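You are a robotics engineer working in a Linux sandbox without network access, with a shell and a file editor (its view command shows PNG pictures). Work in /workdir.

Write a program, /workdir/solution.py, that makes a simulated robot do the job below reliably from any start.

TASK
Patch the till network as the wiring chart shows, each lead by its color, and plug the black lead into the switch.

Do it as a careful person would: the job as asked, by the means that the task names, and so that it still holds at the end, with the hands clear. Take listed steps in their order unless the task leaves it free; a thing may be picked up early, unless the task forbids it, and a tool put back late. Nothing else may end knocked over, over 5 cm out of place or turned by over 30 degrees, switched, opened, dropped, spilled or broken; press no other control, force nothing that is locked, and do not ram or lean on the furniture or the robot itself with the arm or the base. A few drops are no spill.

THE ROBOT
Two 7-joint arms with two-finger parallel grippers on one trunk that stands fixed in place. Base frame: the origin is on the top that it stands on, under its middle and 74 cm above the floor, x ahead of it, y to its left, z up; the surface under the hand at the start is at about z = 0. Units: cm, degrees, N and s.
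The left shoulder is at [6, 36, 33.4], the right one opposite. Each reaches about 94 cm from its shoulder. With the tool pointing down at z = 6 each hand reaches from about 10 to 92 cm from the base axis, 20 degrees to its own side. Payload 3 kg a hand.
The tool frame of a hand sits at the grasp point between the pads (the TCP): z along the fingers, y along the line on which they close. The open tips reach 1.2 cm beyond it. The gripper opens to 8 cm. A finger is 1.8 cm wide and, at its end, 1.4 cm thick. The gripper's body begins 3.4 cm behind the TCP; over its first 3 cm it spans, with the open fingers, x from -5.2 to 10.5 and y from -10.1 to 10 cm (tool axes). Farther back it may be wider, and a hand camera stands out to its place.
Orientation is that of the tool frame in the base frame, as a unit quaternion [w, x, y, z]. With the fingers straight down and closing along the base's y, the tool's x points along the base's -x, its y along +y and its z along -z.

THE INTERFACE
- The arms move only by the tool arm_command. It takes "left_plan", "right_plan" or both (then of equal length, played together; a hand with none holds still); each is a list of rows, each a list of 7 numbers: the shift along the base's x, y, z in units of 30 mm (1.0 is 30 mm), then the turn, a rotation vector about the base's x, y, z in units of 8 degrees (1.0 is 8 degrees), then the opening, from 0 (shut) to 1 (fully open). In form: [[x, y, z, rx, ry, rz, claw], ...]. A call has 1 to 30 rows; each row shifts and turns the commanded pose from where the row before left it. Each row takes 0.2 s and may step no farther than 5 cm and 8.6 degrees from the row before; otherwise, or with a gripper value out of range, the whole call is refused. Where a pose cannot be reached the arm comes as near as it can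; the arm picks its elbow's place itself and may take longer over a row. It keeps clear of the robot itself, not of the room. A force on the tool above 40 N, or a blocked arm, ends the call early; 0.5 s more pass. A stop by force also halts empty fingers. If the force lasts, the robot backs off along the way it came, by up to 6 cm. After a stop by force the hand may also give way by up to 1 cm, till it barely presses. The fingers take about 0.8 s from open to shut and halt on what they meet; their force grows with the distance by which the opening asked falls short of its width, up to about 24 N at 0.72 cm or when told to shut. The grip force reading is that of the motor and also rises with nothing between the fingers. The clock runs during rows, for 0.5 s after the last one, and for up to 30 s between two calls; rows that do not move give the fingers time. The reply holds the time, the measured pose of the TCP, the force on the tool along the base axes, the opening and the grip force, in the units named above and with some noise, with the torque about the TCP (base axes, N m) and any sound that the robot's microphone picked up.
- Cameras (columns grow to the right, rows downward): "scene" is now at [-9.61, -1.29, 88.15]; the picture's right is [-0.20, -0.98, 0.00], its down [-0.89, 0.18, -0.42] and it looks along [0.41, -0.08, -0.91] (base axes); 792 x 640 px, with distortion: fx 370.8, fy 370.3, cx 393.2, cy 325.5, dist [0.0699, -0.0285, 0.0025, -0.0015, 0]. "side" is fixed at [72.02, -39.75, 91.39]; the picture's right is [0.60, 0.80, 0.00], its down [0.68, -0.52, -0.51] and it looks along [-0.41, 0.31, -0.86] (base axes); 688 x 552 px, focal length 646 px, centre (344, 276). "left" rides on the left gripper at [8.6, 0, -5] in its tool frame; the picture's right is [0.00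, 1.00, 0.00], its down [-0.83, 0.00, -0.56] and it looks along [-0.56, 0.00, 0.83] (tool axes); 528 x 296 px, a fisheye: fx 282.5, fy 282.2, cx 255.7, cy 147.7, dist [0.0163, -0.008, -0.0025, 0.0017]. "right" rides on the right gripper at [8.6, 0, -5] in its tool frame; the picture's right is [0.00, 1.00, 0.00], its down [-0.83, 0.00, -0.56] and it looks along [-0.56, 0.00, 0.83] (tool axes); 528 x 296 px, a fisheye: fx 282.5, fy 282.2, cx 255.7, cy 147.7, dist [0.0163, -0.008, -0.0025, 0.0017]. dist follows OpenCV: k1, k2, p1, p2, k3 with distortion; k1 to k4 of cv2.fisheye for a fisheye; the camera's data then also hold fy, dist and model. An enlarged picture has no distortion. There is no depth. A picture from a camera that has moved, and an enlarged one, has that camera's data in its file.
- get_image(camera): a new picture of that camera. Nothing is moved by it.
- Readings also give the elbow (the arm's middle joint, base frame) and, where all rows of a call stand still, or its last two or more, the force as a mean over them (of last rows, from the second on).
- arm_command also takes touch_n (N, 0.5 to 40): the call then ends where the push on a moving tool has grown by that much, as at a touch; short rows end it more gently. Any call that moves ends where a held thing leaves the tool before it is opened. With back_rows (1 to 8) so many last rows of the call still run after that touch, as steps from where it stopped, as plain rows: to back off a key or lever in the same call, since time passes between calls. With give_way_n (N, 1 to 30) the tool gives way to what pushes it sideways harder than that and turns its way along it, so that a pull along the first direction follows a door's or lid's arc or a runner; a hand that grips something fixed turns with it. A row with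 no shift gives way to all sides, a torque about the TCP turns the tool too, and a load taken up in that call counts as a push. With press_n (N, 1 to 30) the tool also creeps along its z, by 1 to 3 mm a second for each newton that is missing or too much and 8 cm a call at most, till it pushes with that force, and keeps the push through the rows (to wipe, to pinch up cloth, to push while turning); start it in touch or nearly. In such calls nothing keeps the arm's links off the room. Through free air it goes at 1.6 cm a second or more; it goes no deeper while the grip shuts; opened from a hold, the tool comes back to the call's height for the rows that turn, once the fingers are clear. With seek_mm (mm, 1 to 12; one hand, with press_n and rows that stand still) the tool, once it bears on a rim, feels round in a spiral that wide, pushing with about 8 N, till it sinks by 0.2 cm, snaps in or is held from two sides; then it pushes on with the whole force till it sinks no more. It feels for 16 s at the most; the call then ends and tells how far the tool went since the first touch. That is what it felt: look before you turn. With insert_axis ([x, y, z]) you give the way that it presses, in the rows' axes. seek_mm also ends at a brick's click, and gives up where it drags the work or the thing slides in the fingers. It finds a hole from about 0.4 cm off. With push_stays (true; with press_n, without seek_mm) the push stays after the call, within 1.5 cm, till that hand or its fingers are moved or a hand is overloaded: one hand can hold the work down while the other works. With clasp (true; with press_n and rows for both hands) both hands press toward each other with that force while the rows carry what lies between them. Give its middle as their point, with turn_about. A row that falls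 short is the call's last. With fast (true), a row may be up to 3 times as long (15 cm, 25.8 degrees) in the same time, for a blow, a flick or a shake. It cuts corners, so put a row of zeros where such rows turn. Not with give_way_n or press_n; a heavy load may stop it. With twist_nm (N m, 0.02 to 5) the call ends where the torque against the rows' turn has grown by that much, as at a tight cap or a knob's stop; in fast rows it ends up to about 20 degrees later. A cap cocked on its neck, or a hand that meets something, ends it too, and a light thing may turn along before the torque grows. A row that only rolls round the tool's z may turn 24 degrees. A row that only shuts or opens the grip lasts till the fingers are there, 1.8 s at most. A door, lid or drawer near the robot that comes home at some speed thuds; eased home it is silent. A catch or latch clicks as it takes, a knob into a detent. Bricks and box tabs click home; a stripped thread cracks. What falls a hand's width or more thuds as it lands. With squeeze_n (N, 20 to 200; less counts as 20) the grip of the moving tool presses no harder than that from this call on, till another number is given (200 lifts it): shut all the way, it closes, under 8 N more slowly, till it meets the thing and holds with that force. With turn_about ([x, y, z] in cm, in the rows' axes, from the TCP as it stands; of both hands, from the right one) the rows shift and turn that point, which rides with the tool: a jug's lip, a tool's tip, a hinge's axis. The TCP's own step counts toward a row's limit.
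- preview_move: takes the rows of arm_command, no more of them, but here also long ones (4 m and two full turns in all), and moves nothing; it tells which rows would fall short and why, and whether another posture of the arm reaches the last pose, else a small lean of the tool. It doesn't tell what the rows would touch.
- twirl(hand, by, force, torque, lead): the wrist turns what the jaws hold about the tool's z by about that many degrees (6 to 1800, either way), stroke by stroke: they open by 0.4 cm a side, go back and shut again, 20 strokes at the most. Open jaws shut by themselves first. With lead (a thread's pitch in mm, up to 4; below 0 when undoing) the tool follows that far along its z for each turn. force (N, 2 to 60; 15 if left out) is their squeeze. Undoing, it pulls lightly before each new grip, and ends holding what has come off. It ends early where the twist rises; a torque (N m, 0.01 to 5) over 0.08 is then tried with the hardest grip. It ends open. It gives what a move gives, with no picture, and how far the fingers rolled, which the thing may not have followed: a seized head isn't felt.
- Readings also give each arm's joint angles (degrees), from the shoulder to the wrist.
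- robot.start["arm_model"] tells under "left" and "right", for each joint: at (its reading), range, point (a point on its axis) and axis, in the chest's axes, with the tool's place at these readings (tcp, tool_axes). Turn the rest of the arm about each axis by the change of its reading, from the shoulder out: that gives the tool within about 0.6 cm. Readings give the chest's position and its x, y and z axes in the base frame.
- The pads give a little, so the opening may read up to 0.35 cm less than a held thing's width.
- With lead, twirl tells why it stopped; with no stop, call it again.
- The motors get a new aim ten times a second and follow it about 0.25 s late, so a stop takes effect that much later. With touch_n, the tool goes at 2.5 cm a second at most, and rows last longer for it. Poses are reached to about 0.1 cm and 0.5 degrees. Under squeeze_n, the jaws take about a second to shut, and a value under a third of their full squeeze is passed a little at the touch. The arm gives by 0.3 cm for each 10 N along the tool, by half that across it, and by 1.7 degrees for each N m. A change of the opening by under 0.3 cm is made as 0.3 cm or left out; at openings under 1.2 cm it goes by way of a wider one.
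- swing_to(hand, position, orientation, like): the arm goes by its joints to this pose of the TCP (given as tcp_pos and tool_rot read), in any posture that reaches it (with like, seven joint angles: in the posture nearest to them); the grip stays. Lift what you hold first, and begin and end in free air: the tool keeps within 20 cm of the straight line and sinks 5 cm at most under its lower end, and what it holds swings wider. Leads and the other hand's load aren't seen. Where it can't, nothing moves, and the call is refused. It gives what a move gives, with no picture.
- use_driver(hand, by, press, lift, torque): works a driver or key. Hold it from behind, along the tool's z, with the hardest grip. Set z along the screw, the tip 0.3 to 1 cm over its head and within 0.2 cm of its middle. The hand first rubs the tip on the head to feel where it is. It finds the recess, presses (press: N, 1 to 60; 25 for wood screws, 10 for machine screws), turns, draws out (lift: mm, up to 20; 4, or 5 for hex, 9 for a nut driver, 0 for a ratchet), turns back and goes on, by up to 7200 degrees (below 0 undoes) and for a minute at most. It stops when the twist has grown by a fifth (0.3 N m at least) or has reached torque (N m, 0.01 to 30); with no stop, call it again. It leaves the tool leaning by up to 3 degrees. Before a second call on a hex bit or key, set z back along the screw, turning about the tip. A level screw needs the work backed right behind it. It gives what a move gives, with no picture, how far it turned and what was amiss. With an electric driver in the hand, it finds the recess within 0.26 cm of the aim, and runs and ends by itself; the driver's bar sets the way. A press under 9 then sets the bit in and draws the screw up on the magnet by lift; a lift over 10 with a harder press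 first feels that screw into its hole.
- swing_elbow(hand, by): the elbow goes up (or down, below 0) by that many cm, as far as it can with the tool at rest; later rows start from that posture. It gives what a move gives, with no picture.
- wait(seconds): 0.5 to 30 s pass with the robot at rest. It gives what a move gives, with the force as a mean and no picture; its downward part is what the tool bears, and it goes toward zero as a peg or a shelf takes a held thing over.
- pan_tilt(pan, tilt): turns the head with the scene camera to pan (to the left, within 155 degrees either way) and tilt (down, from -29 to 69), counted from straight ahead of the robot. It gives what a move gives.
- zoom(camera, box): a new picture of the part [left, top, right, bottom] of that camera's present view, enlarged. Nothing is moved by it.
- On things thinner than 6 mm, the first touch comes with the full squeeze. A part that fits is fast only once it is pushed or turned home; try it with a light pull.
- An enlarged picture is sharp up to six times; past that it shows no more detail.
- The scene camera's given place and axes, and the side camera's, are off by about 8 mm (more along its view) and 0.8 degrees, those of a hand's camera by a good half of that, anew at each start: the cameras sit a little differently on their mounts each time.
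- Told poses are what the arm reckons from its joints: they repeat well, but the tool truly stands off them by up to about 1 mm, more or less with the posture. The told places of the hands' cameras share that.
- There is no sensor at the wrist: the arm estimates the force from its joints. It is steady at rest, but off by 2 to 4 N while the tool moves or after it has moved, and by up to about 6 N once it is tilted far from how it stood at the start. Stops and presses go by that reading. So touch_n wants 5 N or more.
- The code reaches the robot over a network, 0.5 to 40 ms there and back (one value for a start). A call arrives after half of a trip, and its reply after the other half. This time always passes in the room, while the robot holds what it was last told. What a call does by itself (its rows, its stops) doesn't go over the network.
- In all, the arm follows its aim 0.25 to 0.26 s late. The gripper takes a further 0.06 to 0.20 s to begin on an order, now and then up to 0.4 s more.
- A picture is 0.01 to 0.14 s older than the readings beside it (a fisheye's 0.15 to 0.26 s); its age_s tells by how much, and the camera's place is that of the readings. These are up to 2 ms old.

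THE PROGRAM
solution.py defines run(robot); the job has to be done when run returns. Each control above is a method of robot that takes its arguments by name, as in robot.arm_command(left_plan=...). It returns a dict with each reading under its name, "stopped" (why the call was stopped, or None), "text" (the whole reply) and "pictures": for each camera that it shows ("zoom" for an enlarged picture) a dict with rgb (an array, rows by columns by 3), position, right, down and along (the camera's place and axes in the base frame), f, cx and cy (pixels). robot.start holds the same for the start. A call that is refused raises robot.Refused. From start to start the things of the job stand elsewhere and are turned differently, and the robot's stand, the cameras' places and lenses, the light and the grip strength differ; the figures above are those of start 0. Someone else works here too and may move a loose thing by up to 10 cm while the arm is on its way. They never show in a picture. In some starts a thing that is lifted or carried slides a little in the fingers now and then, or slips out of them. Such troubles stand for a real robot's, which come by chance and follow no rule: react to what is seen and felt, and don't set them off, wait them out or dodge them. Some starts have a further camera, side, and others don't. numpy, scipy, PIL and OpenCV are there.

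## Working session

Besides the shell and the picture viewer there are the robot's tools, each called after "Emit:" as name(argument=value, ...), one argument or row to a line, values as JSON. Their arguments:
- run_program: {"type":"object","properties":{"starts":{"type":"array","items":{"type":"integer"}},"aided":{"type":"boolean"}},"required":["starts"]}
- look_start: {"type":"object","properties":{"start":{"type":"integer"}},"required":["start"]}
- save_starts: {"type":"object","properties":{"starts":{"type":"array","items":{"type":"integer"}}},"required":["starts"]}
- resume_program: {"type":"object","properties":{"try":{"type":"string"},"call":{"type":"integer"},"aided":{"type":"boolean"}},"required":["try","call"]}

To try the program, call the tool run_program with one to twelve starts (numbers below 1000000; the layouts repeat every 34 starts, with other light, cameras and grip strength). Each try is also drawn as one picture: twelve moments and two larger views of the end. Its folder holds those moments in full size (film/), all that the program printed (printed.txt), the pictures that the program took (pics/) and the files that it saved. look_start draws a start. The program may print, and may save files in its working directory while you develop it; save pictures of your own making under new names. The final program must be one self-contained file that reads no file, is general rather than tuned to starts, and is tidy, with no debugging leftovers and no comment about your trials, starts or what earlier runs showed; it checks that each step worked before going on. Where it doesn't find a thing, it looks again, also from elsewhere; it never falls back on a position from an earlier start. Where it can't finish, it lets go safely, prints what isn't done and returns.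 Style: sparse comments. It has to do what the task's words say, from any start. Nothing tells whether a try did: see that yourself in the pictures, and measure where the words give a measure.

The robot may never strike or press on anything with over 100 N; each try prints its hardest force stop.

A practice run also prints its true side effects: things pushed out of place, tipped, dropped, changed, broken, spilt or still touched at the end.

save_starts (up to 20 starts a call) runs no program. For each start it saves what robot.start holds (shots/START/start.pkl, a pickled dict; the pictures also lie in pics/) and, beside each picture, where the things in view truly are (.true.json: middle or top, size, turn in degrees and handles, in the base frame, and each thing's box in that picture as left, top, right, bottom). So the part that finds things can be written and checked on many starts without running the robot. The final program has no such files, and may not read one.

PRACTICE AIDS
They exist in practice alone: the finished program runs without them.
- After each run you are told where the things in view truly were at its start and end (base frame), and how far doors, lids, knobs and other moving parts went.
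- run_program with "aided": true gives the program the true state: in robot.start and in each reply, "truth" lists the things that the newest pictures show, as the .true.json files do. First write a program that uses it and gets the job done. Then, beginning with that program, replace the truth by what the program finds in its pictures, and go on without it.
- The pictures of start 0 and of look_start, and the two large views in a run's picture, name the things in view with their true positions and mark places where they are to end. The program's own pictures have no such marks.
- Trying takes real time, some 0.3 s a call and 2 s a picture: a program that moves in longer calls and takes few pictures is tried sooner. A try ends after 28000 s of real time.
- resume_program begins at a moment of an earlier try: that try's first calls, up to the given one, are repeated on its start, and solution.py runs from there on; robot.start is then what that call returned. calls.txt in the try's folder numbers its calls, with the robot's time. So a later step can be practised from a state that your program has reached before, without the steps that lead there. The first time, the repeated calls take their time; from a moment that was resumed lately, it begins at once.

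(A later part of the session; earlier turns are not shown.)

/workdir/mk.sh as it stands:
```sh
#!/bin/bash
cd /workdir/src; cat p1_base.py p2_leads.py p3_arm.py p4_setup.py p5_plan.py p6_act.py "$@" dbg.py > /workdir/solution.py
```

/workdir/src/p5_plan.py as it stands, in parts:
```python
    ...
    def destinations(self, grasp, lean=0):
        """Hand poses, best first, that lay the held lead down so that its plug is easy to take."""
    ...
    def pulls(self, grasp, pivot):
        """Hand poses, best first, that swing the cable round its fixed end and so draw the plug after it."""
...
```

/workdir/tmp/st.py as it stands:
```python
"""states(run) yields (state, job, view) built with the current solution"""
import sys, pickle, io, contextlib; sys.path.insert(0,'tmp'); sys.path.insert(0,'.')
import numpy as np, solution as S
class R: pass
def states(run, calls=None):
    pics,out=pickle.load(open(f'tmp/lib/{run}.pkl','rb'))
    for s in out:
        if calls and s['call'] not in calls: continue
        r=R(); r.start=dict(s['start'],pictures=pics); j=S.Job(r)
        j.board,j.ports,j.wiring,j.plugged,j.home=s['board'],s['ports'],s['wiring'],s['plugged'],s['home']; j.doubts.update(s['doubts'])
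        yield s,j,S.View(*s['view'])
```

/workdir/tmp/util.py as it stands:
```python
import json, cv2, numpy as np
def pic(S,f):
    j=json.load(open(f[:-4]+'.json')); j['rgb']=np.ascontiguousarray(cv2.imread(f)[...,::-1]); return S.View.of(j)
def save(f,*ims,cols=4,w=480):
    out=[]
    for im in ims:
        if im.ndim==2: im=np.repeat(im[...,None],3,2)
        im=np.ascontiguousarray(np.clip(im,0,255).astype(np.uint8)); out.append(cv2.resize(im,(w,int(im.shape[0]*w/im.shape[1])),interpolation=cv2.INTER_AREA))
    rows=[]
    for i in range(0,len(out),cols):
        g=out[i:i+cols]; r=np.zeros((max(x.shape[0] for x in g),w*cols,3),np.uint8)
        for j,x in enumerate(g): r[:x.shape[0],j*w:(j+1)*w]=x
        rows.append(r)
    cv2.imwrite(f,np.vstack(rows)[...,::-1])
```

```bash
cd /workdir && sed -n 78,181p src/p4_setup.py; cat tmp/sum.sh tmp/t_state.py; ls runs | tail -20; df -h . | tail -1
```

```text
                self.wiring['black'] = [POWER]
                return
        raise Trouble('the wiring chart could not be read')

    def calibrate(self):
        """Finds the ports and how each hand's camera sits, from several views of the ports."""
        def stations(y, swing):
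            return [pose(-4, y, 13, 0, 8), pose(-5, y + swing / 8, 11, -swing, 8), pose(-5, y - swing / 8, 11, swing, 8)]

        def plan(arm):
            middles = (-6.6, -30.7)
            y, swing = min(((y, swing) for y in middles for swing in (40, 30, 20)),
                           key=lambda o: max(0.93, arm.strain(np.array(stations(*o))).max()) - o[1] / 2000 + arm.side * o[0] / 1e4)
            other = pose(-4, sum(middles) - y, 13)
            return stations(y, swing) + [other if arm.strain(other) < 0.98 else pose(-3.2, y, 8, 0, 5)]

        views = []
        for arm, path in sorted(((arm, plan(arm)) for arm in self.arms), key=lambda item: item[1][0][1]):
            if not views:
                self.find_switch_from_above(arm)
            arm.travel(path[0], 8.0)
            for station in path:
                arm.move(station, rest=2)
                views.append((arm, arm.picture(NEAR)))
            self.adjust(views)
            arm.park()
        self.align_scene()

    def align_scene(self):
        """Corrects the scene camera's told place by where it shows the ports."""
        view = self.scene_zoom(block([-3, 3], [3, -46], [3.4]))
        found = [(port, find_port(view, port, 1.1, False)) for port in self.ports[:POWER]]
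        seen = [(port, view.project(spot)) for port, spot in found if spot is not None]
        if len(seen) >= 5:
            ports, pixels = map(np.array, zip(*seen))

            def fix(x):
                return frame(pose(0, -20, 3.4)) @ frame(x) @ frame(pose(0, 20, -3.4))

            def cost(x):
                error = (view.placed(fix(x) @ view.T).project(ports) - pixels).ravel() / view.scale(ports[0]) / 0.05
                return np.r_[error / (1 + error ** 2) ** 0.25, x / [0.5, 0.5, 1, 1, 1, 1]]

            x = least_squares(cost, np.zeros(6)).x
            DBG('scene fix', len(seen), x, np.abs(cost(x)[:-6]).max())
            self.scene_fix = fix(x) @ self.scene_fix

    def find_switch_from_above(self, arm):
        for x, y, z in ((2, SWITCH_MIDDLE, 30), (-5, SWITCH_MIDDLE + 5, 30), (-8, SWITCH_MIDDLE - 5, 25)):
            arm.travel(arm.shaft(pose(x, y, z)), 8.0)
            shift = find_board(arm.look(WIDE), (4, SWITCH_MIDDLE), 20, 0.08)
            if shift is not None:
                self.board = coords(frame(self.board) @ frame(shift))
                return
        raise Trouble('the hand camera does not see the switch')

    def adjust(self, views):
        """Takes the best fit to the ports. They repeat along the board, so it is begun at several places."""
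        fits = []
        for shift in (0, 2.15, -2.15, 4.3, -4.3):
            fits.append(self.fit_ports(views, coords(frame(self.board) @ frame(pose(0, shift)))))
            if fits[-1][0] > 0.9:
                break
        share, board, ports, mounts = max(fits, key=lambda fit: fit[0])
        if share < 0.8:
            raise Trouble('the views of the ports do not agree')
        self.board, self.ports = board, ports
        for arm in self.arms:
            arm.mount = mounts[arm]

    def fit_ports(self, views, start):
        """Gives the share of ports that match, the board's pose, the ports and the cameras' mounts."""
        def unpack(x):
            ports = PORTS.copy()
            ports[SWITCH] += x[4:7]
            mounts = {arm: x[7 + 6 * n:13 + 6 * n] for n, arm in enumerate(self.arms)}
            return start + pose(*x[:4]), ports, mounts, x[19:].reshape(-1, 3)

        def placed(x):
            board, ports, mounts, slips = unpack(x)
            to_board = inv(frame(board))
            return ports, [view.placed(frame(pose(*slip)) @ to_board @ view.T @ frame(mounts[arm]))
                           for (arm, view), slip in zip(views, slips)]

        def misfit(x):
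            ports, cameras = placed(x)
            return np.reshape([(cameras[n].project(ports[k]) - pixel) / cameras[n].scale(ports[k])
                               for n, k, pixel in seen], (-1, 2))

        def cost(x):
            error = misfit(x).ravel() / 0.012
            return np.r_[error / (1 + (error / 3) ** 2) ** 0.25, x / spread]

        spread = np.r_[2, 2, 0.05, 3, 0.04, 0.3, 0.03, [0.6] * 12, [0.05] * 3 * len(views)]
        x = np.r_[np.zeros(7), self.arms[0].mount, self.arms[1].mount, np.zeros(3 * len(views))]
        for search in (1.6, 1.1, 0.2):
            ports, cameras = placed(x)
            sought = [(n, k, find_port(camera, ports[k], search, k == POWER)) for n, camera in enumerate(cameras)
                      for k in np.flatnonzero(camera.shows(camera.project(ports), 0.8 * camera.scale(ports)[:, None]))]
            seen = [(n, k, cameras[n].project(spot)) for n, k, spot in sought if spot is not None]
            x = least_squares(cost, x, x_scale=spread).x
        good = sum(k != POWER and gap < 0.06 for (_, k, _), gap in zip(seen, norm(misfit(x), axis=1)))
        DBG('adjust', sum(k != POWER for _, k, _ in sought), good, unpack(x)[0][[0, 1, 3]], x[7:10], x[13:16])
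        return good / max(sum(k != POWER for _, k, _ in sought), 3 * len(views)), *unpack(x)[:3]
#!/bin/bash
# condensed log
grep -vE '^\[[0-9]+ [0-9]+s\] +(option|fit|plan|down|held|in port|push|adjust|scene fix|plugged)|it sank and|did not arrive' $(ls runs/$1/detail.txt 2>/dev/null || echo runs/$1/printed.txt) | sed -E 's/np\.float64|np\.|array//g; s/ +/ /g; s/; looking again//; s/stopped in row//; s/\(the readings.*//; s/\] \[[-0-9. ]*\] err.*/]/' | cut -c1-${2:-150}
"""t_state.py RUN/CALL ... : draws traces and the chosen grasp with the current solution"""
from st import *
from util import *
import time
ims=[]
for a in sys.argv[1:]:
    run,c=a.split('/'); pics,out=pickle.load(open(f'tmp/lib/{run}.pkl','rb')); c=min((s['call'] for s in out),key=lambda x:abs(x-int(c)))
    for s,j,v in states(run,[c]):
        print('==',run,c); t=time.time()
        ends=j.survey(v,s['colours'],[]); g=j.choose(ends); im=v.rgb.copy()
        P=lambda xy:np.round(v.project(np.c_[xy,np.full(len(xy),0.6)])).astype(np.int32)
        for p,port in ends:
            cv2.polylines(im,[P(p.cable)],False,(255,0,255),1); cv2.circle(im,tuple(map(int,P(p.pose[None,:2])[0])),4,(255,255,255),1)
        def hand(h,col): cv2.polylines(im,[P(S.apply(S.frame(h*[1,1,1,1,0,0]),[[.9,2.4,0],[.9,-2.4,0],[-.9,-2.4,0],[-3,0,0],[-.9,2.4,0]])[:,:2])],True,col,1)
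        if g:
            hand(g.hand,(0,0,255))
            if g.kind!='slide' and not g.direct:
                d=j.destinations(g,66*(g.kind=='turn'))
                if len(d): hand(d[0],(0,255,255))
        print('time',round(time.time()-t,1))
        b=P(np.array([[3,18],[3,-62],[-33,18],[-33,-62]])); x0,y0=np.maximum(b.min(0),0); x1,y1=b.max(0); im=im[y0:y1,x0:x1].copy()
        cv2.putText(im,f'{run[9:]}/{c}',(5,20),0,0.7,(255,255,255),2); ims.append(im)
save('tmp/a.png',*ims,cols=2 if len(ims)<=6 else 3,w=780 if len(ims)<=6 else 520)
023_start4
024_start12
024_start13
024_start14
024_start15
024_start16
024_start19
024_start29
024_start4
024_start5
024_start6
024_start7
024_start9
025_start0
025_start29
025_start4
025_start5
026_start5
027_start13
028_start29
/dev/vda        252G  7.8G   74G  10% /
```

```bash
cd /workdir && python3 - <<'E'
import re
s=open('tmp/t_state.py').read()
s=s.replace("""            if g.kind!='slide' and not g.direct:
                d=j.destinations(g,66*(g.kind=='turn'))
""","""            if g.kind!='slide' and not g.direct:
                anchor,limit=j.anchor(g.plug,g.port)
                d=j.pulls(g,anchor+[3,0]) if g.kind=='cable' and g.beyond>limit/2 else j.destinations(g,66*(g.kind=='turn'))
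""")
open('tmp/t_state.py','w').write(s)
E
./mk.sh; python3 tmp/t_state.py 024_start13/294 024_start4/520 024_start5/238 024_start29/254 2>&1 | tail -40
```

```text
== 024_start13 294
    option 8.0 green 1 [-17.68  10.1  111.84] cable right [-12.62  -2.1    1.26 119.34   0.     0.  ] 2.0 False
 destinations 0 200 [-21. -12.  97.] 9.2 1.00
time 1.4
== 024_start4 520
    option 17.0 green 4 [-10.29 -43.21 -73.52] plug left [-10.74 -41.68   1.33 -73.52   0.     0.  ] 3.0 False
 destinations 0 200 [-13. -42. -89.] 1.0 1.00
time 1.4
== 024_start5 239
    option 15.5 red 2 [-5.23  1.67 67.5 ] cable left [  -9.8   -33.9     1.26 -223.5     0.      0.  ] 2.0 False
 pulls [[  -7.85  -41.91    2.96 -167.5     0.      0.  ]]
time 0.7
== 024_start29 255
    option 6.3 red 2 [-8.61  2.29 74.  ] plug right [-9.03  1.27  1.71 74.    0.   -9.  ] 2.2 True
time 0.6
```

Emit:
run_program(
  starts=[20,21,22,23,25,26,28,30,31,32,33,7],
  aided=true,
)

```text
start 20: the program ran to its end; ended at 775 s after 510 calls; force stops 4, the hardest at 55 N; side effects: none; picture: runs/029_start20/film.png
truly, at the start (base frame, cm): yellow patch lead middle [23.2, -2.0, 0.3]; yellow plug middle [28.9, 21.0, 0.7], turned -6.0 degrees; yellow plug middle [16.4, -24.8, 0.7], turned 166.0 degrees; green patch lead middle [22.5, 8.4, 0.5]; green plug middle [21.6, 32.1, 0.7], turned -8.0 degrees; green plug middle [28.0, -14.7, 0.7], turned -163.0 degrees; red patch lead middle [33.4, 16.3, 0.3]; red plug middle [35.5, 40.1, 0.7], turned -5.0 degrees; red plug middle [31.2, -7.5, 0.7], turned 175.0 degrees; black power lead middle [30.6, -29.4, 0.6]; black plug middle [34.3, -23.6, 0.7], turned -62.0 degrees; wiring chart middle [61.3, 3.9, 13.3], turned -93.0 degrees;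 faucet lever middle [38.6, -40.2, 0.8], turned 0.0 degrees; chrome spout nut middle [43.6, -48.0, 0.6], turned -90.0 degrees; red valve cartridge middle [35.8, -48.0, 2.7], turned -70.0 degrees; chrome valve cover middle [43.6, -55.5, 1.6], turned -90.0 degrees
truly, at the end (base frame, cm): yellow patch lead middle [29.3, 10.4, 2.2]; yellow plug middle [38.9, 27.1, 3.4], turned -88.0 degrees; yellow plug middle [38.9, -5.7, 3.4], turned -92.0 degrees; green patch lead middle [32.4, 12.4, 9.4]; green plug middle [38.9, 22.7, 3.4], turned 90.0 degrees; green plug middle [38.8, 2.7, 3.4], turned -91.0 degrees; red patch lead middle [28.2, 3.9, 1.6]; red plug middle [38.9, 18.3, 3.4], turned -89.0 degrees; red plug middle [38.9, -9.9, 3.4], turned -90.0 degrees; black power lead middle [31.1, -21.5, 1.4]; black plug middle [38.7, -15.7, 3.4], turned -90.0 degrees; chrome valve cover middle [43.6, -55.5, 1.6], turned -90.0 degrees; bonnet nut middle [35.8, -55.5, 0.8], turned -90.0 degrees; swing spout middle [24.5, -77.8, 3.5], turned 0.0 degrees; rubber valve seat middle [28.0, -55.5, 0.8], turned -90.0 degrees; white bearing ring middle [26.0, -62.5, 0.4], turned -90.0 degrees
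truly, parts that move: line laser power switch turns from 0 (shut) to 50 (open) degrees: -0 at the start, -0 to -0 on the way, -0 at the end
All leads are plugged in as the chart shows.
real 923 cpu 54 calls 511

start 21: the program ran to its end; ended at 629 s after 417 calls; force stops 0; side effects: none; picture: runs/029_start21/film.png
truly, at the start (base frame, cm): yellow patch lead middle [26.8, -0.4, 0.5]; yellow plug middle [31.8, 22.7, 0.7], turned -6.0 degrees; yellow plug middle [21.4, -23.6, 0.7], turned 174.0 degrees; green patch lead middle [13.7, 0.5, 0.3]; green plug middle [18.1, 24.0, 0.7], turned -11.0 degrees; green plug middle [9.3, -23.0, 0.7], turned 169.0 degrees; red patch lead middle [28.1, 4.3, 0.3]; red plug middle [25.5, 28.1, 0.7], turned 1.0 degrees; red plug middle [30.6, -19.5, 0.7], turned -179.0 degrees; black power lead middle [24.8, -35.5, 0.6]; black plug middle [26.6, -30.8, 0.7], turned -69.0 degrees; wiring chart middle [57.1, -2.6, 13.3], turned -89.0 degrees; faucet lever middle [33.6, -45.2, 0.8], turned 0.0 degrees; chrome spout nut middle [38.6, -53.0, 0.6], turned -90.0 degrees; red valve cartridge middle [30.8, -53.0, 2.7], turned -70.0 degrees; chrome valve cover middle [38.6, -60.5, 1.6], turned -90.0 degrees
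truly, at the end (base frame, cm): yellow patch lead middle [24.6, 5.6, 1.6]; yellow plug middle [33.9, 22.1, 3.4], turned -89.0 degrees; yellow plug middle [33.9, -10.7, 3.4], turned -92.0 degrees; green patch lead middle [21.7, 7.3, 1.7]; green plug middle [33.9, 17.7, 3.4], turned -90.0 degrees; green plug middle [33.9, -2.3, 3.4], turned -90.0 degrees; red patch lead middle [25.0, -3.2, 2.0]; red plug middle [33.9, 13.3, 3.4], turned -90.0 degrees; red plug middle [33.9, -14.9, 3.4], turned -91.0 degrees; black power lead middle [26.1, -26.5, 1.4]; black plug middle [33.7, -20.7, 3.4], turned -91.0 degrees; chrome valve cover middle [38.6, -60.5, 1.6], turned -90.0 degrees; bonnet nut middle [30.8, -60.5, 0.8], turned -90.0 degrees; red valve cartridge middle [30.8, -53.0, 2.7], turned -70.0 degrees; chrome spout nut middle [38.6, -53.0, 0.6], turned -90.0 degrees; rubber valve seat middle [23.0, -60.5, 0.8], turned -90.0 degrees
truly, parts that move: line laser power switch turns from 0 (shut) to 50 (open) degrees: -0 at the start, -0 to -0 on the way, -0 at the end
All leads are plugged in as the chart shows.
real 749 cpu 43 calls 418

start 22: the program ran to its end; ended at 447 s after 311 calls; force stops 0; side effects: none; picture: runs/029_start22/film.png
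truly, at the start (base frame, cm): yellow patch lead middle [35.6, 17.6, 0.3]; yellow plug middle [36.3, 41.4, 0.7], turned -3.0 degrees; yellow plug middle [32.2, -6.1, 0.7], turned 166.0 degrees; green patch lead middle [16.0, 1.5, 0.3]; green plug middle [17.7, 25.4, 0.7], turned -4.0 degrees; green plug middle [14.2, -22.3, 0.7], turned 176.0 degrees; red patch lead middle [34.2, 11.9, 0.5]; red plug middle [29.6, 35.3, 0.7], turned 10.0 degrees; red plug middle [37.7, -11.7, 0.7], turned -175.0 degrees; black power lead middle [28.8, -28.0, 0.6]; black plug middle [30.4, -21.1, 0.7], turned -68.0 degrees; wiring chart middle [60.6, -1.7, 13.3], turned -91.0 degrees; faucet lever middle [38.6, -40.2, 0.8], turned 0.0 degrees; chrome spout nut middle [43.6, -48.0, 0.6], turned -90.0 degrees; red valve cartridge middle [35.8, -48.0, 2.7], turned -70.0 degrees; chrome valve cover middle [43.6, -55.5, 1.6], turned -90.0 degrees
truly, at the end (base frame, cm): yellow patch lead middle [29.5, 10.7, 2.0]; yellow plug middle [38.9, 27.1, 3.4], turned -89.0 degrees; yellow plug middle [38.9, -5.7, 3.4], turned -92.0 degrees; green patch lead middle [26.7, 12.2, 1.7]; green plug middle [38.9, 22.7, 3.4], turned -89.0 degrees; green plug middle [38.9, 2.7, 3.4], turned -90.0 degrees; red patch lead middle [28.2, 3.8, 1.5]; red plug middle [38.9, 18.3, 3.4], turned -88.0 degrees; red plug middle [38.9, -9.9, 3.4], turned -90.0 degrees; black power lead middle [31.1, -21.8, 1.4]; black plug middle [38.7, -15.7, 3.4], turned -90.0 degrees; chrome valve cover middle [43.6, -55.5, 1.6], turned -90.0 degrees; bonnet nut middle [35.8, -55.5, 0.8], turned -90.0 degrees; swing spout middle [24.5, -77.8, 3.5], turned 0.0 degrees; rubber valve seat middle [28.0, -55.5, 0.8], turned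 -90.0 degrees; white bearing ring middle [26.0, -62.5, 0.4], turned -90.0 degrees
All leads are plugged in as the chart shows.
real 546 cpu 33 calls 312

start 23: the program ran to its end; ended at 493 s after 329 calls; force stops 0; side effects: none; picture: runs/029_start23/film.png
truly, at the start (base frame, cm): yellow patch lead middle [21.9, 3.4, 0.3]; yellow plug middle [16.5, 26.7, 0.7], turned 10.0 degrees; yellow plug middle [28.3, -19.7, 0.7], turned -167.0 degrees; green patch lead middle [23.8, 4.3, 0.5]; green plug middle [24.1, 27.8, 0.7], turned 9.0 degrees; green plug middle [20.7, -19.3, 0.7], turned 174.0 degrees; red patch lead middle [35.8, 17.4, 0.3]; red plug middle [36.3, 41.3, 0.7], turned -1.0 degrees; red plug middle [35.2, -6.5, 0.7], turned 179.0 degrees; black power lead middle [30.1, -28.7, 0.6]; black plug middle [33.8, -23.3, 0.7], turned -75.0 degrees; wiring chart middle [60.6, 6.8, 13.3], turned -89.0 degrees; faucet lever middle [38.6, -40.2, 0.8], turned 0.0 degrees; chrome spout nut middle [43.6, -48.0, 0.6], turned -90.0 degrees
truly, at the end (base frame, cm): yellow patch lead middle [29.7, 10.6, 2.1]; yellow plug middle [38.9, 27.1, 3.4], turned -90.0 degrees; yellow plug middle [38.9, -5.7, 3.4], turned -92.0 degrees; green patch lead middle [28.3, 9.1, 2.3]; green plug middle [38.9, 22.7, 3.4], turned -88.0 degrees; green plug middle [38.9, 2.7, 3.4], turned -90.0 degrees; red patch lead middle [28.2, 4.2, 1.5]; red plug middle [38.9, 18.3, 3.4], turned -89.0 degrees; red plug middle [38.9, -9.9, 3.4], turned -91.0 degrees; black power lead middle [31.1, -21.9, 1.4]; black plug middle [38.7, -15.7, 3.4], turned -90.0 degrees; chrome valve cover middle [43.6, -55.5, 1.6], turned -90.0 degrees; bonnet nut middle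 [35.8, -55.5, 0.8], turned -90.0 degrees; swing spout middle [24.5, -77.8, 3.5], turned 0.0 degrees; rubber valve seat middle [28.0, -55.5, 0.8], turned -90.0 degrees; white bearing ring middle [26.0, -62.5, 0.4], turned -90.0 degrees
All leads are plugged in as the chart shows.
real 680 cpu 33 calls 330

start 25: the program ran to its end; ended at 492 s after 321 calls; force stops 0; side effects: none; picture: runs/029_start25/film.png
truly, at the start (base frame, cm): yellow patch lead middle [22.2, -3.0, 0.3]; yellow plug middle [24.5, 20.6, 0.7], turned 1.0 degrees; yellow plug middle [19.9, -26.6, 0.7], turned 179.0 degrees; green patch lead middle [23.2, 3.6, 0.5]; green plug middle [20.2, 27.3, 0.7], turned 1.0 degrees; green plug middle [25.6, -20.2, 0.7], turned -179.0 degrees; red patch lead middle [31.7, 10.8, 0.3]; red plug middle [28.6, 34.5, 0.7], turned 7.0 degrees; red plug middle [34.7, -12.9, 0.7], turned -173.0 degrees; black power lead middle [30.9, -31.0, 0.6]; black plug middle [33.9, -26.0, 0.7], turned -62.0 degrees; wiring chart middle [61.0, 2.2, 13.3], turned -92.0 degrees; faucet lever middle [38.6, -40.2, 0.8], turned 0.0 degrees; chrome spout nut middle [43.6, -48.0, 0.6], turned -90.0 degrees; red valve cartridge middle [35.8, -48.0, 2.7], turned -70.0 degrees; chrome valve cover middle [43.6, -55.5, 1.6], turned -90.0 degrees
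truly, at the end (base frame, cm): yellow patch lead middle [29.5, 10.7, 2.0]; yellow plug middle [38.9, 27.1, 3.4], turned -89.0 degrees; yellow plug middle [38.8, -5.7, 3.4], turned -91.0 degrees; green patch lead middle [26.9, 11.6, 1.6]; green plug middle [38.9, 22.7, 3.4], turned -90.0 degrees; green plug middle [38.9, 2.7, 3.4], turned -89.0 degrees; red patch lead middle [28.2, 3.9, 1.5]; red plug middle [38.9, 18.3, 3.4], turned -89.0 degrees; red plug middle [38.9, -9.9, 3.4], turned -92.0 degrees; black power lead middle [31.1, -21.5, 1.4]; black plug middle [38.7, -15.7, 3.4], turned -90.0 degrees; chrome valve cover middle [43.6, -55.5, 1.6], turned -90.0 degrees; bonnet nut middle [35.8, -55.5, 0.8], turned -90.0 degrees; swing spout middle [24.5, -77.8, 3.5], turned 0.0 degrees; rubber valve seat middle [28.0, -55.5, 0.8], turned -90.0 degrees; white bearing ring middle [26.0, -62.5, 0.4], turned -90.0 degrees
truly, parts that move: line laser power switch turns from 0 (shut) to 50 (open) degrees: -0 at the start, -0 to -0 on the way, -0 at the end
All leads are plugged in as the chart shows.
real 625 cpu 32 calls 322

start 26: the program ran to its end; ended at 976 s after 599 calls; force stops 0; side effects: none; picture: runs/029_start26/film.png
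truly, at the start (base frame, cm): yellow patch lead middle [32.9, 9.8, 0.3]; yellow plug middle [26.7, 32.9, 0.7], turned 11.0 degrees; yellow plug middle [36.9, -13.7, 0.7], turned -179.0 degrees; green patch lead middle [16.9, -1.2, 0.3]; green plug middle [11.2, 22.0, 0.7], turned 14.0 degrees; green plug middle [22.4, -24.4, 0.7], turned -166.0 degrees; red patch lead middle [31.5, 4.9, 0.5]; red plug middle [34.1, 28.2, 0.7], turned 4.0 degrees; red plug middle [25.1, -18.1, 0.7], turned 165.0 degrees; black power lead middle [30.3, -27.9, 0.6]; black plug middle [34.3, -20.6, 0.7], turned -62.0 degrees; wiring chart middle [60.9, -6.7, 13.3], turned -91.0 degrees; faucet lever middle [38.6, -40.2, 0.8], turned 0.0 degrees; chrome spout nut middle [43.6, -48.0, 0.6], turned -90.0 degrees; red valve cartridge middle [35.8, -48.0, 2.7], turned -70.0 degrees; chrome valve cover middle [43.6, -55.5, 1.6], turned -90.0 degrees
truly, at the end (base frame, cm): yellow patch lead middle [29.4, 9.9, 1.5]; yellow plug middle [38.9, 27.1, 3.4], turned -88.0 degrees; yellow plug middle [38.8, -5.6, 3.4], turned -92.0 degrees; green patch lead middle [26.8, 11.7, 1.6]; green plug middle [38.9, 22.7, 3.4], turned -90.0 degrees; green plug middle [38.8, 2.8, 3.4], turned -92.0 degrees; red patch lead middle [29.4, 2.1, 1.9]; red plug middle [38.8, 18.3, 3.4], turned -88.0 degrees; red plug middle [38.9, -9.9, 3.4], turned -92.0 degrees; black power lead middle [31.1, -22.0, 1.4]; black plug middle [38.7, -15.7, 3.4], turned -90.0 degrees; chrome valve cover middle [43.6, -55.5, 1.6], turned -90.0 degrees; bonnet nut middle [35.8, -55.5, 0.8], turned -90.0 degrees; swing spout middle [24.5, -77.8, 3.5], turned 0.0 degrees; rubber valve seat middle [28.0, -55.5, 0.8], turned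 -90.0 degrees; white bearing ring middle [26.0, -62.5, 0.4], turned -90.0 degrees
truly, parts that move: line laser power switch turns from 0 (shut) to 50 (open) degrees: -0 at the start, -0 to -0 on the way, -0 at the end
All leads are plugged in as the chart shows.
real 1076 cpu 71 calls 600

start 28: the program ran to its end; ended at 458 s after 316 calls; force stops 0; side effects: none; picture: runs/029_start28/film.png
truly, at the start (base frame, cm): yellow patch lead middle [21.3, 1.2, 0.5]; yellow plug middle [12.2, 22.3, 0.7], turned 35.0 degrees; yellow plug middle [19.1, -21.4, 0.7], turned 153.0 degrees; green patch lead middle [15.3, -0.6, 0.3]; green plug middle [20.5, 22.7, 0.7], turned -11.0 degrees; green plug middle [11.3, -24.1, 0.7], turned 171.0 degrees; red patch lead middle [30.3, 11.8, 0.3]; red plug middle [32.4, 35.6, 0.7], turned -5.0 degrees; red plug middle [28.0, -12.0, 0.7], turned 175.0 degrees; black power lead middle [30.8, -31.3, 0.6]; black plug middle [33.5, -26.6, 0.7], turned -64.0 degrees; wiring chart middle [61.4, 2.0, 13.3], turned -90.0 degrees; chrome spout nut middle [43.6, -48.0, 0.6], turned -90.0 degrees; faucet lever middle [38.6, -40.2, 0.8], turned 0.0 degrees; red valve cartridge middle [35.8, -48.0, 2.7], turned -70.0 degrees; chrome valve cover middle [43.6, -55.5, 1.6], turned -90.0 degrees
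truly, at the end (base frame, cm): yellow patch lead middle [29.5, 10.6, 2.3]; yellow plug middle [38.9, 27.1, 3.4], turned -89.0 degrees; yellow plug middle [38.9, -5.7, 3.4], turned -90.0 degrees; green patch lead middle [26.7, 12.2, 1.7]; green plug middle [38.9, 22.7, 3.4], turned -90.0 degrees; green plug middle [38.8, 2.7, 3.4], turned -90.0 degrees; red patch lead middle [28.2, 4.1, 1.6]; red plug middle [38.9, 18.3, 3.4], turned -90.0 degrees; red plug middle [38.9, -9.9, 3.4], turned -91.0 degrees; black power lead middle [31.1, -21.5, 1.4]; black plug middle [38.7, -15.7, 3.4], turned -90.0 degrees; chrome valve cover middle [43.6, -55.5, 1.6], turned -90.0 degrees; bonnet nut middle [35.8, -55.5, 0.8], turned -90.0 degrees; swing spout middle [24.5, -77.8, 3.5], turned 0.0 degrees; rubber valve seat middle [28.0, -55.5, 0.8], turned -90.0 degrees; white bearing ring middle [26.0, -62.5, 0.4], turned -90.0 degrees
All leads are plugged in as the chart shows.
real 569 cpu 34 calls 317

start 30: the program ran to its end; ended at 627 s after 391 calls; force stops 0; side effects: none; picture: runs/029_start30/film.png
truly, at the start (base frame, cm): yellow patch lead middle [21.1, 5.8, 0.5]; yellow plug middle [15.9, 29.2, 0.7], turned 10.0 degrees; yellow plug middle [26.0, -17.6, 0.7], turned -171.0 degrees; green patch lead middle [22.1, -0.1, 0.3]; green plug middle [24.7, 23.2, 0.7], turned 5.0 degrees; green plug middle [19.0, -23.4, 0.7], turned -177.0 degrees; red patch lead middle [29.5, 14.3, 0.3]; red plug middle [29.9, 38.2, 0.7], turned -1.0 degrees; red plug middle [29.1, -9.6, 0.7], turned 179.0 degrees; black power lead middle [30.5, -24.8, 0.6]; black plug middle [34.3, -20.2, 0.7], turned -70.0 degrees; wiring chart middle [61.4, 5.5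, 13.3], turned -88.0 degrees; faucet lever middle [38.6, -35.2, 0.8], turned 0.0 degrees; chrome spout nut middle [43.6, -43.0, 0.6], turned -90.0 degrees; red valve cartridge middle [35.8, -43.0, 2.7], turned -70.0 degrees; chrome valve cover middle [43.6, -50.5, 1.6], turned -90.0 degrees
truly, at the end (base frame, cm): yellow patch lead middle [29.6, 15.3, 2.0]; yellow plug middle [38.8, 32.1, 3.4], turned -88.0 degrees; yellow plug middle [38.9, -0.7, 3.4], turned -92.0 degrees; green patch lead middle [26.7, 17.0, 1.8]; green plug middle [38.9, 27.7, 3.4], turned -88.0 degrees; green plug middle [38.9, 7.7, 3.4], turned -90.0 degrees; red patch lead middle [28.2, 9.0, 1.5]; red plug middle [38.9, 23.3, 3.4], turned -89.0 degrees; red plug middle [38.9, -4.9, 3.4], turned -91.0 degrees; black power lead middle [31.1, -16.5, 1.4]; black plug middle [38.7, -10.7, 3.4], turned -90.0 degrees; swing spout middle [24.5, -72.8, 3.5], turned 0.0 degrees; chrome valve cover middle [43.6, -50.5, 1.6], turned -90.0 degrees; bonnet nut middle [35.8, -50.5, 0.8], turned -90.0 degrees; white bearing ring middle [26.0, -57.5, 0.4], turned -90.0 degrees; faucet leaflet middle [60.4, -73.0, 13.3], turned -90.0 degrees
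truly, parts that move: line laser power switch turns from 0 (shut) to 50 (open) degrees: -0 at the start, -0 to -0 on the way, -0 at the end
All leads are plugged in as the chart shows.
real 820 cpu 38 calls 392

start 31: the program ran to its end; ended at 517 s after 346 calls; force stops 0; side effects: none; picture: runs/029_start31/film.png
truly, at the start (base frame, cm): yellow patch lead middle [21.3, -2.0, 0.6]; yellow plug middle [23.5, 21.7, 0.7], turned -7.0 degrees; yellow plug middle [21.5, -25.7, 0.7], turned -173.0 degrees; green patch lead middle [14.7, 0.0, 0.3]; green plug middle [15.9, 23.8, 0.7], turned -3.0 degrees; green plug middle [13.4, -23.9, 0.7], turned 177.0 degrees; red patch lead middle [24.0, 7.3, 0.4]; red plug middle [31.1, 30.0, 0.7], turned -17.0 degrees; red plug middle [18.8, -15.9, 0.7], turned 171.0 degrees; black power lead middle [29.4, -28.5, 0.6]; black plug middle [31.7, -21.6, 0.7], turned -65.0 degrees; wiring chart middle [60.7, 0.2, 13.3], turned -89.0 degrees; faucet lever middle [38.6, -40.2, 0.8], turned 0.0 degrees; chrome spout nut middle [43.6, -48.0, 0.6], turned -90.0 degrees; red valve cartridge middle [35.8, -48.0, 2.7], turned -70.0 degrees; chrome valve cover middle [43.6, -55.5, 1.6], turned -90.0 degrees
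truly, at the end (base frame, cm): yellow patch lead middle [29.4, 10.5, 2.0]; yellow plug middle [38.9, 27.0, 3.4], turned -88.0 degrees; yellow plug middle [38.9, -5.7, 3.4], turned -92.0 degrees; green patch lead middle [26.7, 12.3, 1.8]; green plug middle [38.9, 22.7, 3.4], turned -90.0 degrees; green plug middle [38.9, 2.7, 3.4], turned -90.0 degrees; red patch lead middle [28.2, 4.0, 1.6]; red plug middle [38.9, 18.3, 3.4], turned -90.0 degrees; red plug middle [38.9, -9.9, 3.4], turned -90.0 degrees; black power lead middle [31.1, -21.9, 1.3]; black plug middle [38.7, -15.7, 3.4], turned -90.0 degrees; chrome valve cover middle [43.6, -55.5, 1.6], turned -90.0 degrees; bonnet nut middle [35.8, -55.5, 0.8], turned -90.0 degrees; swing spout middle [24.5, -77.8, 3.5], turned 0.0 degrees; rubber valve seat middle [28.0, -55.5, 0.8], turned -90.0 degrees; white bearing ring middle [26.0, -62.5, 0.4], turned -90.0 degrees
truly, parts that move: line laser power switch turns from 0 (shut) to 50 (open) degrees: -0 at the start, -0 to -0 on the way, -0 at the end
All leads are plugged in as the chart shows.
real 636 cpu 36 calls 347

start 32: the program ran to its end; ended at 443 s after 307 calls; force stops 0; side effects: none; picture: runs/029_start32/film.png
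truly, at the start (base frame, cm): yellow patch lead middle [27.0, 4.5, 0.3]; yellow plug middle [27.5, 28.3, 0.7], turned -1.0 degrees; yellow plug middle [26.5, -19.4, 0.7], turned 179.0 degrees; green patch lead middle [21.8, -2.3, 0.3]; green plug middle [24.0, 21.5, 0.7], turned -5.0 degrees; green plug middle [19.5, -26.1, 0.7], turned 175.0 degrees; red patch lead middle [35.2, 14.7, 0.3]; red plug middle [33.4, 38.5, 0.7], turned 4.0 degrees; red plug middle [37.0, -9.2, 0.7], turned -176.0 degrees; black power lead middle [29.6, -27.4, 0.6]; black plug middle [33.2, -20.8, 0.7], turned -72.0 degrees; wiring chart middle [60.8, -0.9, 13.3], turned -92.0 degrees; faucet lever middle [38.6, -40.2, 0.8], turned 0.0 degrees; chrome spout nut middle [43.6, -48.0, 0.6], turned -90.0 degrees
truly, at the end (base frame, cm): yellow patch lead middle [29.8, 10.2, 1.6]; yellow plug middle [38.9, 27.1, 3.4], turned -89.0 degrees; yellow plug middle [38.9, -5.7, 3.4], turned -90.0 degrees; green patch lead middle [26.7, 12.1, 1.7]; green plug middle [38.9, 22.7, 3.4], turned -89.0 degrees; green plug middle [38.8, 2.7, 3.4], turned -89.0 degrees; red patch lead middle [28.8, 5.9, 1.8]; red plug middle [38.9, 18.3, 3.4], turned -90.0 degrees; red plug middle [38.9, -9.9, 3.4], turned -91.0 degrees; black power lead middle [31.1, -22.0, 1.4]; black plug middle [38.7, -15.7, 3.4], turned -90.0 degrees; chrome valve cover middle [43.6, -55.5, 1.6], turned -90.0 degrees; bonnet nut middle [35.8, -55.5, 0.8], turned -90.0 degrees; swing spout middle [24.5, -77.8, 3.5], turned 0.0 degrees; rubber valve seat middle [28.0, -55.5, 0.8], turned -90.0 degrees; white bearing ring middle [26.0, -62.5, 0.4], turned -90.0 degrees
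truly, parts that move: line laser power switch turns from 0 (shut) to 50 (open) degrees: -0 at the start, -0 to -0 on the way, -0 at the end
All leads are plugged in as the chart shows.
real 545 cpu 30 calls 308

start 33: the program ran to its end; ended at 567 s after 372 calls; force stops 0; side effects: none; picture: runs/029_start33/film.png
truly, at the start (base frame, cm): yellow patch lead middle [23.6, 0.6, 0.5]; yellow plug middle [18.3, 23.9, 0.7], turned 8.0 degrees; yellow plug middle [27.1, -22.9, 0.7], turned 179.0 degrees; green patch lead middle [20.8, -1.7, 0.3]; green plug middle [24.8, 21.7, 0.7], turned -7.0 degrees; green plug middle [18.1, -25.3, 0.7], turned 178.0 degrees; red patch lead middle [33.8, 3.3, 0.3]; red plug middle [33.2, 27.2, 0.7], turned 1.0 degrees; red plug middle [34.4, -20.6, 0.7], turned -179.0 degrees; black power lead middle [30.0, -34.3, 0.6]; black plug middle [33.1, -28.6, 0.7], turned -64.0 degrees; wiring chart middle [60.4, -5.0, 13.3], turned -89.0 degrees; faucet lever middle [38.6, -45.2, 0.8], turned 0.0 degrees; chrome spout nut middle [43.6, -53.0, 0.6], turned -90.0 degrees; red valve cartridge middle [35.8, -53.0, 2.7], turned -70.0 degrees; chrome valve cover middle [43.6, -60.5, 1.6], turned -90.0 degrees
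truly, at the end (base frame, cm): yellow patch lead middle [29.5, 5.6, 2.1]; yellow plug middle [38.9, 22.1, 3.4], turned -90.0 degrees; yellow plug middle [38.9, -10.7, 3.4], turned -91.0 degrees; green patch lead middle [26.7, 7.3, 1.8]; green plug middle [38.9, 17.7, 3.4], turned -90.0 degrees; green plug middle [38.9, -2.3, 3.4], turned -90.0 degrees; red patch lead middle [28.2, -1.1, 1.5]; red plug middle [38.9, 13.3, 3.4], turned -90.0 degrees; red plug middle [38.9, -14.9, 3.4], turned -90.0 degrees; black power lead middle [31.0, -26.5, 1.5]; black plug middle [38.7, -20.7, 3.4], turned -90.0 degrees; chrome valve cover middle [43.6, -60.5, 1.6], turned -90.0 degrees; bonnet nut middle [35.8, -60.5, 0.8], turned -90.0 degrees; red valve cartridge middle [35.8, -53.0, 2.7], turned -70.0 degrees; rubber valve seat middle [28.0, -60.5, 0.8], turned -90.0 degrees; white bearing ring middle [26.0, -67.5, 0.4], turned -90.0 degrees
truly, parts that move: line laser power switch turns from 0 (shut) to 50 (open) degrees: -0 at the start, -0 to -0 on the way, -0 at the end
All leads are plugged in as the chart shows.
real 723 cpu 34 calls 373

start 7: the program ran to its end; ended at 514 s after 342 calls; force stops 0; side effects: none; picture: runs/029_start7/film.png
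truly, at the start (base frame, cm): yellow patch lead middle [32.3, -29.1, 0.3]; yellow plug middle [17.5, -10.4, 0.7], turned 38.0 degrees; yellow plug middle [47.2, -47.9, 0.7], turned -141.0 degrees; green patch lead middle [24.1, -23.3, 0.4]; green plug middle [7.0, -6.6, 0.7], turned 44.0 degrees; green plug middle [42.1, -39.0, 0.7], turned -125.0 degrees; red patch lead middle [30.4, -11.0, 0.3]; red plug middle [11.8, 4.0, 0.7], turned 51.0 degrees; red plug middle [49.0, -26.0, 0.7], turned -129.0 degrees; black power lead middle [54.0, -40.0, 0.6]; black plug middle [52.6, -32.1, 0.7], turned -30.0 degrees; wiring chart middle [56.3, 3.0, 13.3], turned -43.0 degrees
truly, at the end (base frame, cm): yellow patch lead middle [27.5, -14.2, 2.0]; yellow plug middle [22.5, 4.2, 3.4], turned -43.0 degrees; yellow plug middle [45.7, -18.9, 3.4], turned -45.0 degrees; green patch lead middle [24.5, -15.0, 1.7]; green plug middle [25.6, 1.1, 3.4], turned -44.0 degrees; green plug middle [39.8, -13.0, 3.4], turned -45.0 degrees; red patch lead middle [31.4, -19.8, 1.5]; red plug middle [28.7, -2.0, 3.4], turned -44.0 degrees; red plug middle [48.6, -21.9, 3.4], turned -45.0 degrees; black power lead middle [51.7, -35.9, 1.4]; black plug middle [52.6, -26.1, 3.4], turned -45.0 degrees
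All leads are plugged in as the chart shows.
real 665 cpu 37 calls 343
```

```bash
cd /workdir && cp -r src tmp/src_v7 && tmp/sum.sh 029_start20 190
```

```text
[44 57s] DO red 2 plug left [-4. 12. 1. 84. 0. 0.] True
[55 72s] width 1.44
[64 95s] depth 1.353 pitch 0 True [ 1.85 -0.01 0.02 -0.54 -0.97 0.33]
[68 103s] DO red 7 plug left [ -7. -45. 2. -62. 0. 9.] True
[80 120s] width 1.43
[89 134s] depth 1.3 pitch 0 True [ 1.8 0.01 0.11 -0.53 -1.58 0.63]
[94 142s] DO yellow 0 plug right [-11. -7. 1. 78. 0. 0.] True
[106 158s] width 1.44
[115 175s] depth 1.279 pitch 0 True [ 1.78 0.03 0.03 0.53 -0.28 0.78]
[120 184s] DO yellow 6 plug left [-19. -38. 1. -96. 0. 0.] True
[132 198s] width 1.44
 # 133  6 (left hand): the held thing left the tool []
[138 208s] DO yellow 6 plug left [-19. -38. 1. -95. 0. 0.] True
[150 222s] width 1.44
[159 239s] depth 0.583 pitch 0 False [ 1.08 -0.01 0.18 -0.21 -0.35 0.7 ]
 # 160 None ['heard: snap']
[167 254s] DO green 4 plug left [-13. -42. 1. -75. 0. 0.] True
[179 270s] width 1.43
[188 289s] depth 1.195 pitch 0 True [ 1.69 0.04 0.11 -0.48 -2.35 -0.05]
[193 297s] DO green 1 cable right [-13. -2. 1. 112. 0. 0.] False
[205 312s] width 0.41
[206 314s] destinations 0 200 [-19. -10. 85.] 7.2 0.98
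 # 214 None ['heard: thud']
[217 340s] DO green 1 plug right [-23. -3. 2. 141. 14. -5.] True
the green plug lies on its side
[228 359s] DO green 1 turn right [-16. -8. 1. 137. 0. 0.] False
the green cable is no longer there
[239 376s] DO green 1 cable right [-17. -7. 1. 144. 0. 0.] False
the green cable is no longer there
[250 394s] DO green 1 cable right [-20. -5. 1. 146. 12. 0.] False
the green cable is no longer there
[259 410s] DO green 1 plug right [-23. -3. 2. 140. 14. -5.] True
the green plug lies on its side
[270 429s] DO green 1 turn right [-15. -9. 1. 132. 0. 0.] False
the green cable is no longer there
[281 445s] DO green 1 cable right [-16. -9. 1. 134. 0. 0.] False
the green cable is no longer there
[292 462s] DO green 1 cable right [-17. -7. 1. -20. 0. 0.] False
 # 303  7 (right hand): the force on the tool changed by as much as was asked []
the fingers did not get down to the green lead
[308 484s] DO green 1 cable right [-21. -6. 1. 138. 12. 0.] False
[320 498s] width 0.41
[321 500s] destinations 0 200 [-19. -12. 54.] 5.2 0.95
[332 524s] DO green 1 plug right [-17. -0. 2. 130. 14. 0.] True
the green lead cannot be taken that way
[343 542s] DO green 1 cable right [-14. -4. 1. 121. 0. 0.] False
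the green cable is no longer there
[352 558s] DO green 1 cable right [-14. -4. 1. 121. 0. 0.] False
the green cable is no longer there
[361 573s] DO green 1 cable left [-14. -5. 1. -62. -12. 0.] False
the green cable is no longer there
[372 591s] DO green 1 cable right [-15. -3. 1. -37. -12. 0.] False
the green cable is no longer there
[381 607s] DO green 1 cable right [-14. -4. 1. 121. 0. 0.] False
the green cable is no longer there
[390 623s] DO green 1 cable left [ -7. -25. 1. 8. 0. 0.] False
[402 636s] width 0.0
[402 636s] pulls [[ -6.39 -26.37 2.96 27.81 0. 0. ]]
 # 409  6 (left hand): the force on the tool passed its limit at 48 N 
 # 410  5 (left hand): the force on the tool passed its limit at 55 N 
 # 411  5 (left hand): the force on the tool passed its limit at 48 N 
 # 412  5 (left hand): the force on the tool passed its limit at 53 N 
[416 658s] DO green 1 plug right [-23. -31. 1. 189. 0. 0.] True
[428 673s] width 1.43
[437 698s] depth 1.268 pitch 0 True [ 1.77 0.02 0.07 0.12 -2.54 -0.75]
[462 719s] DO black 8 plug left [ -6. -51. 1. 26. 0. 0.] True
[474 733s] width 1.41
[483 750s] depth 1.078 pitch 0 True [ 1.58 0. 0.03 0. -1.06 -0.06]
All leads are plugged in as the chart shows.
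real 923 cpu 54 calls 511
```

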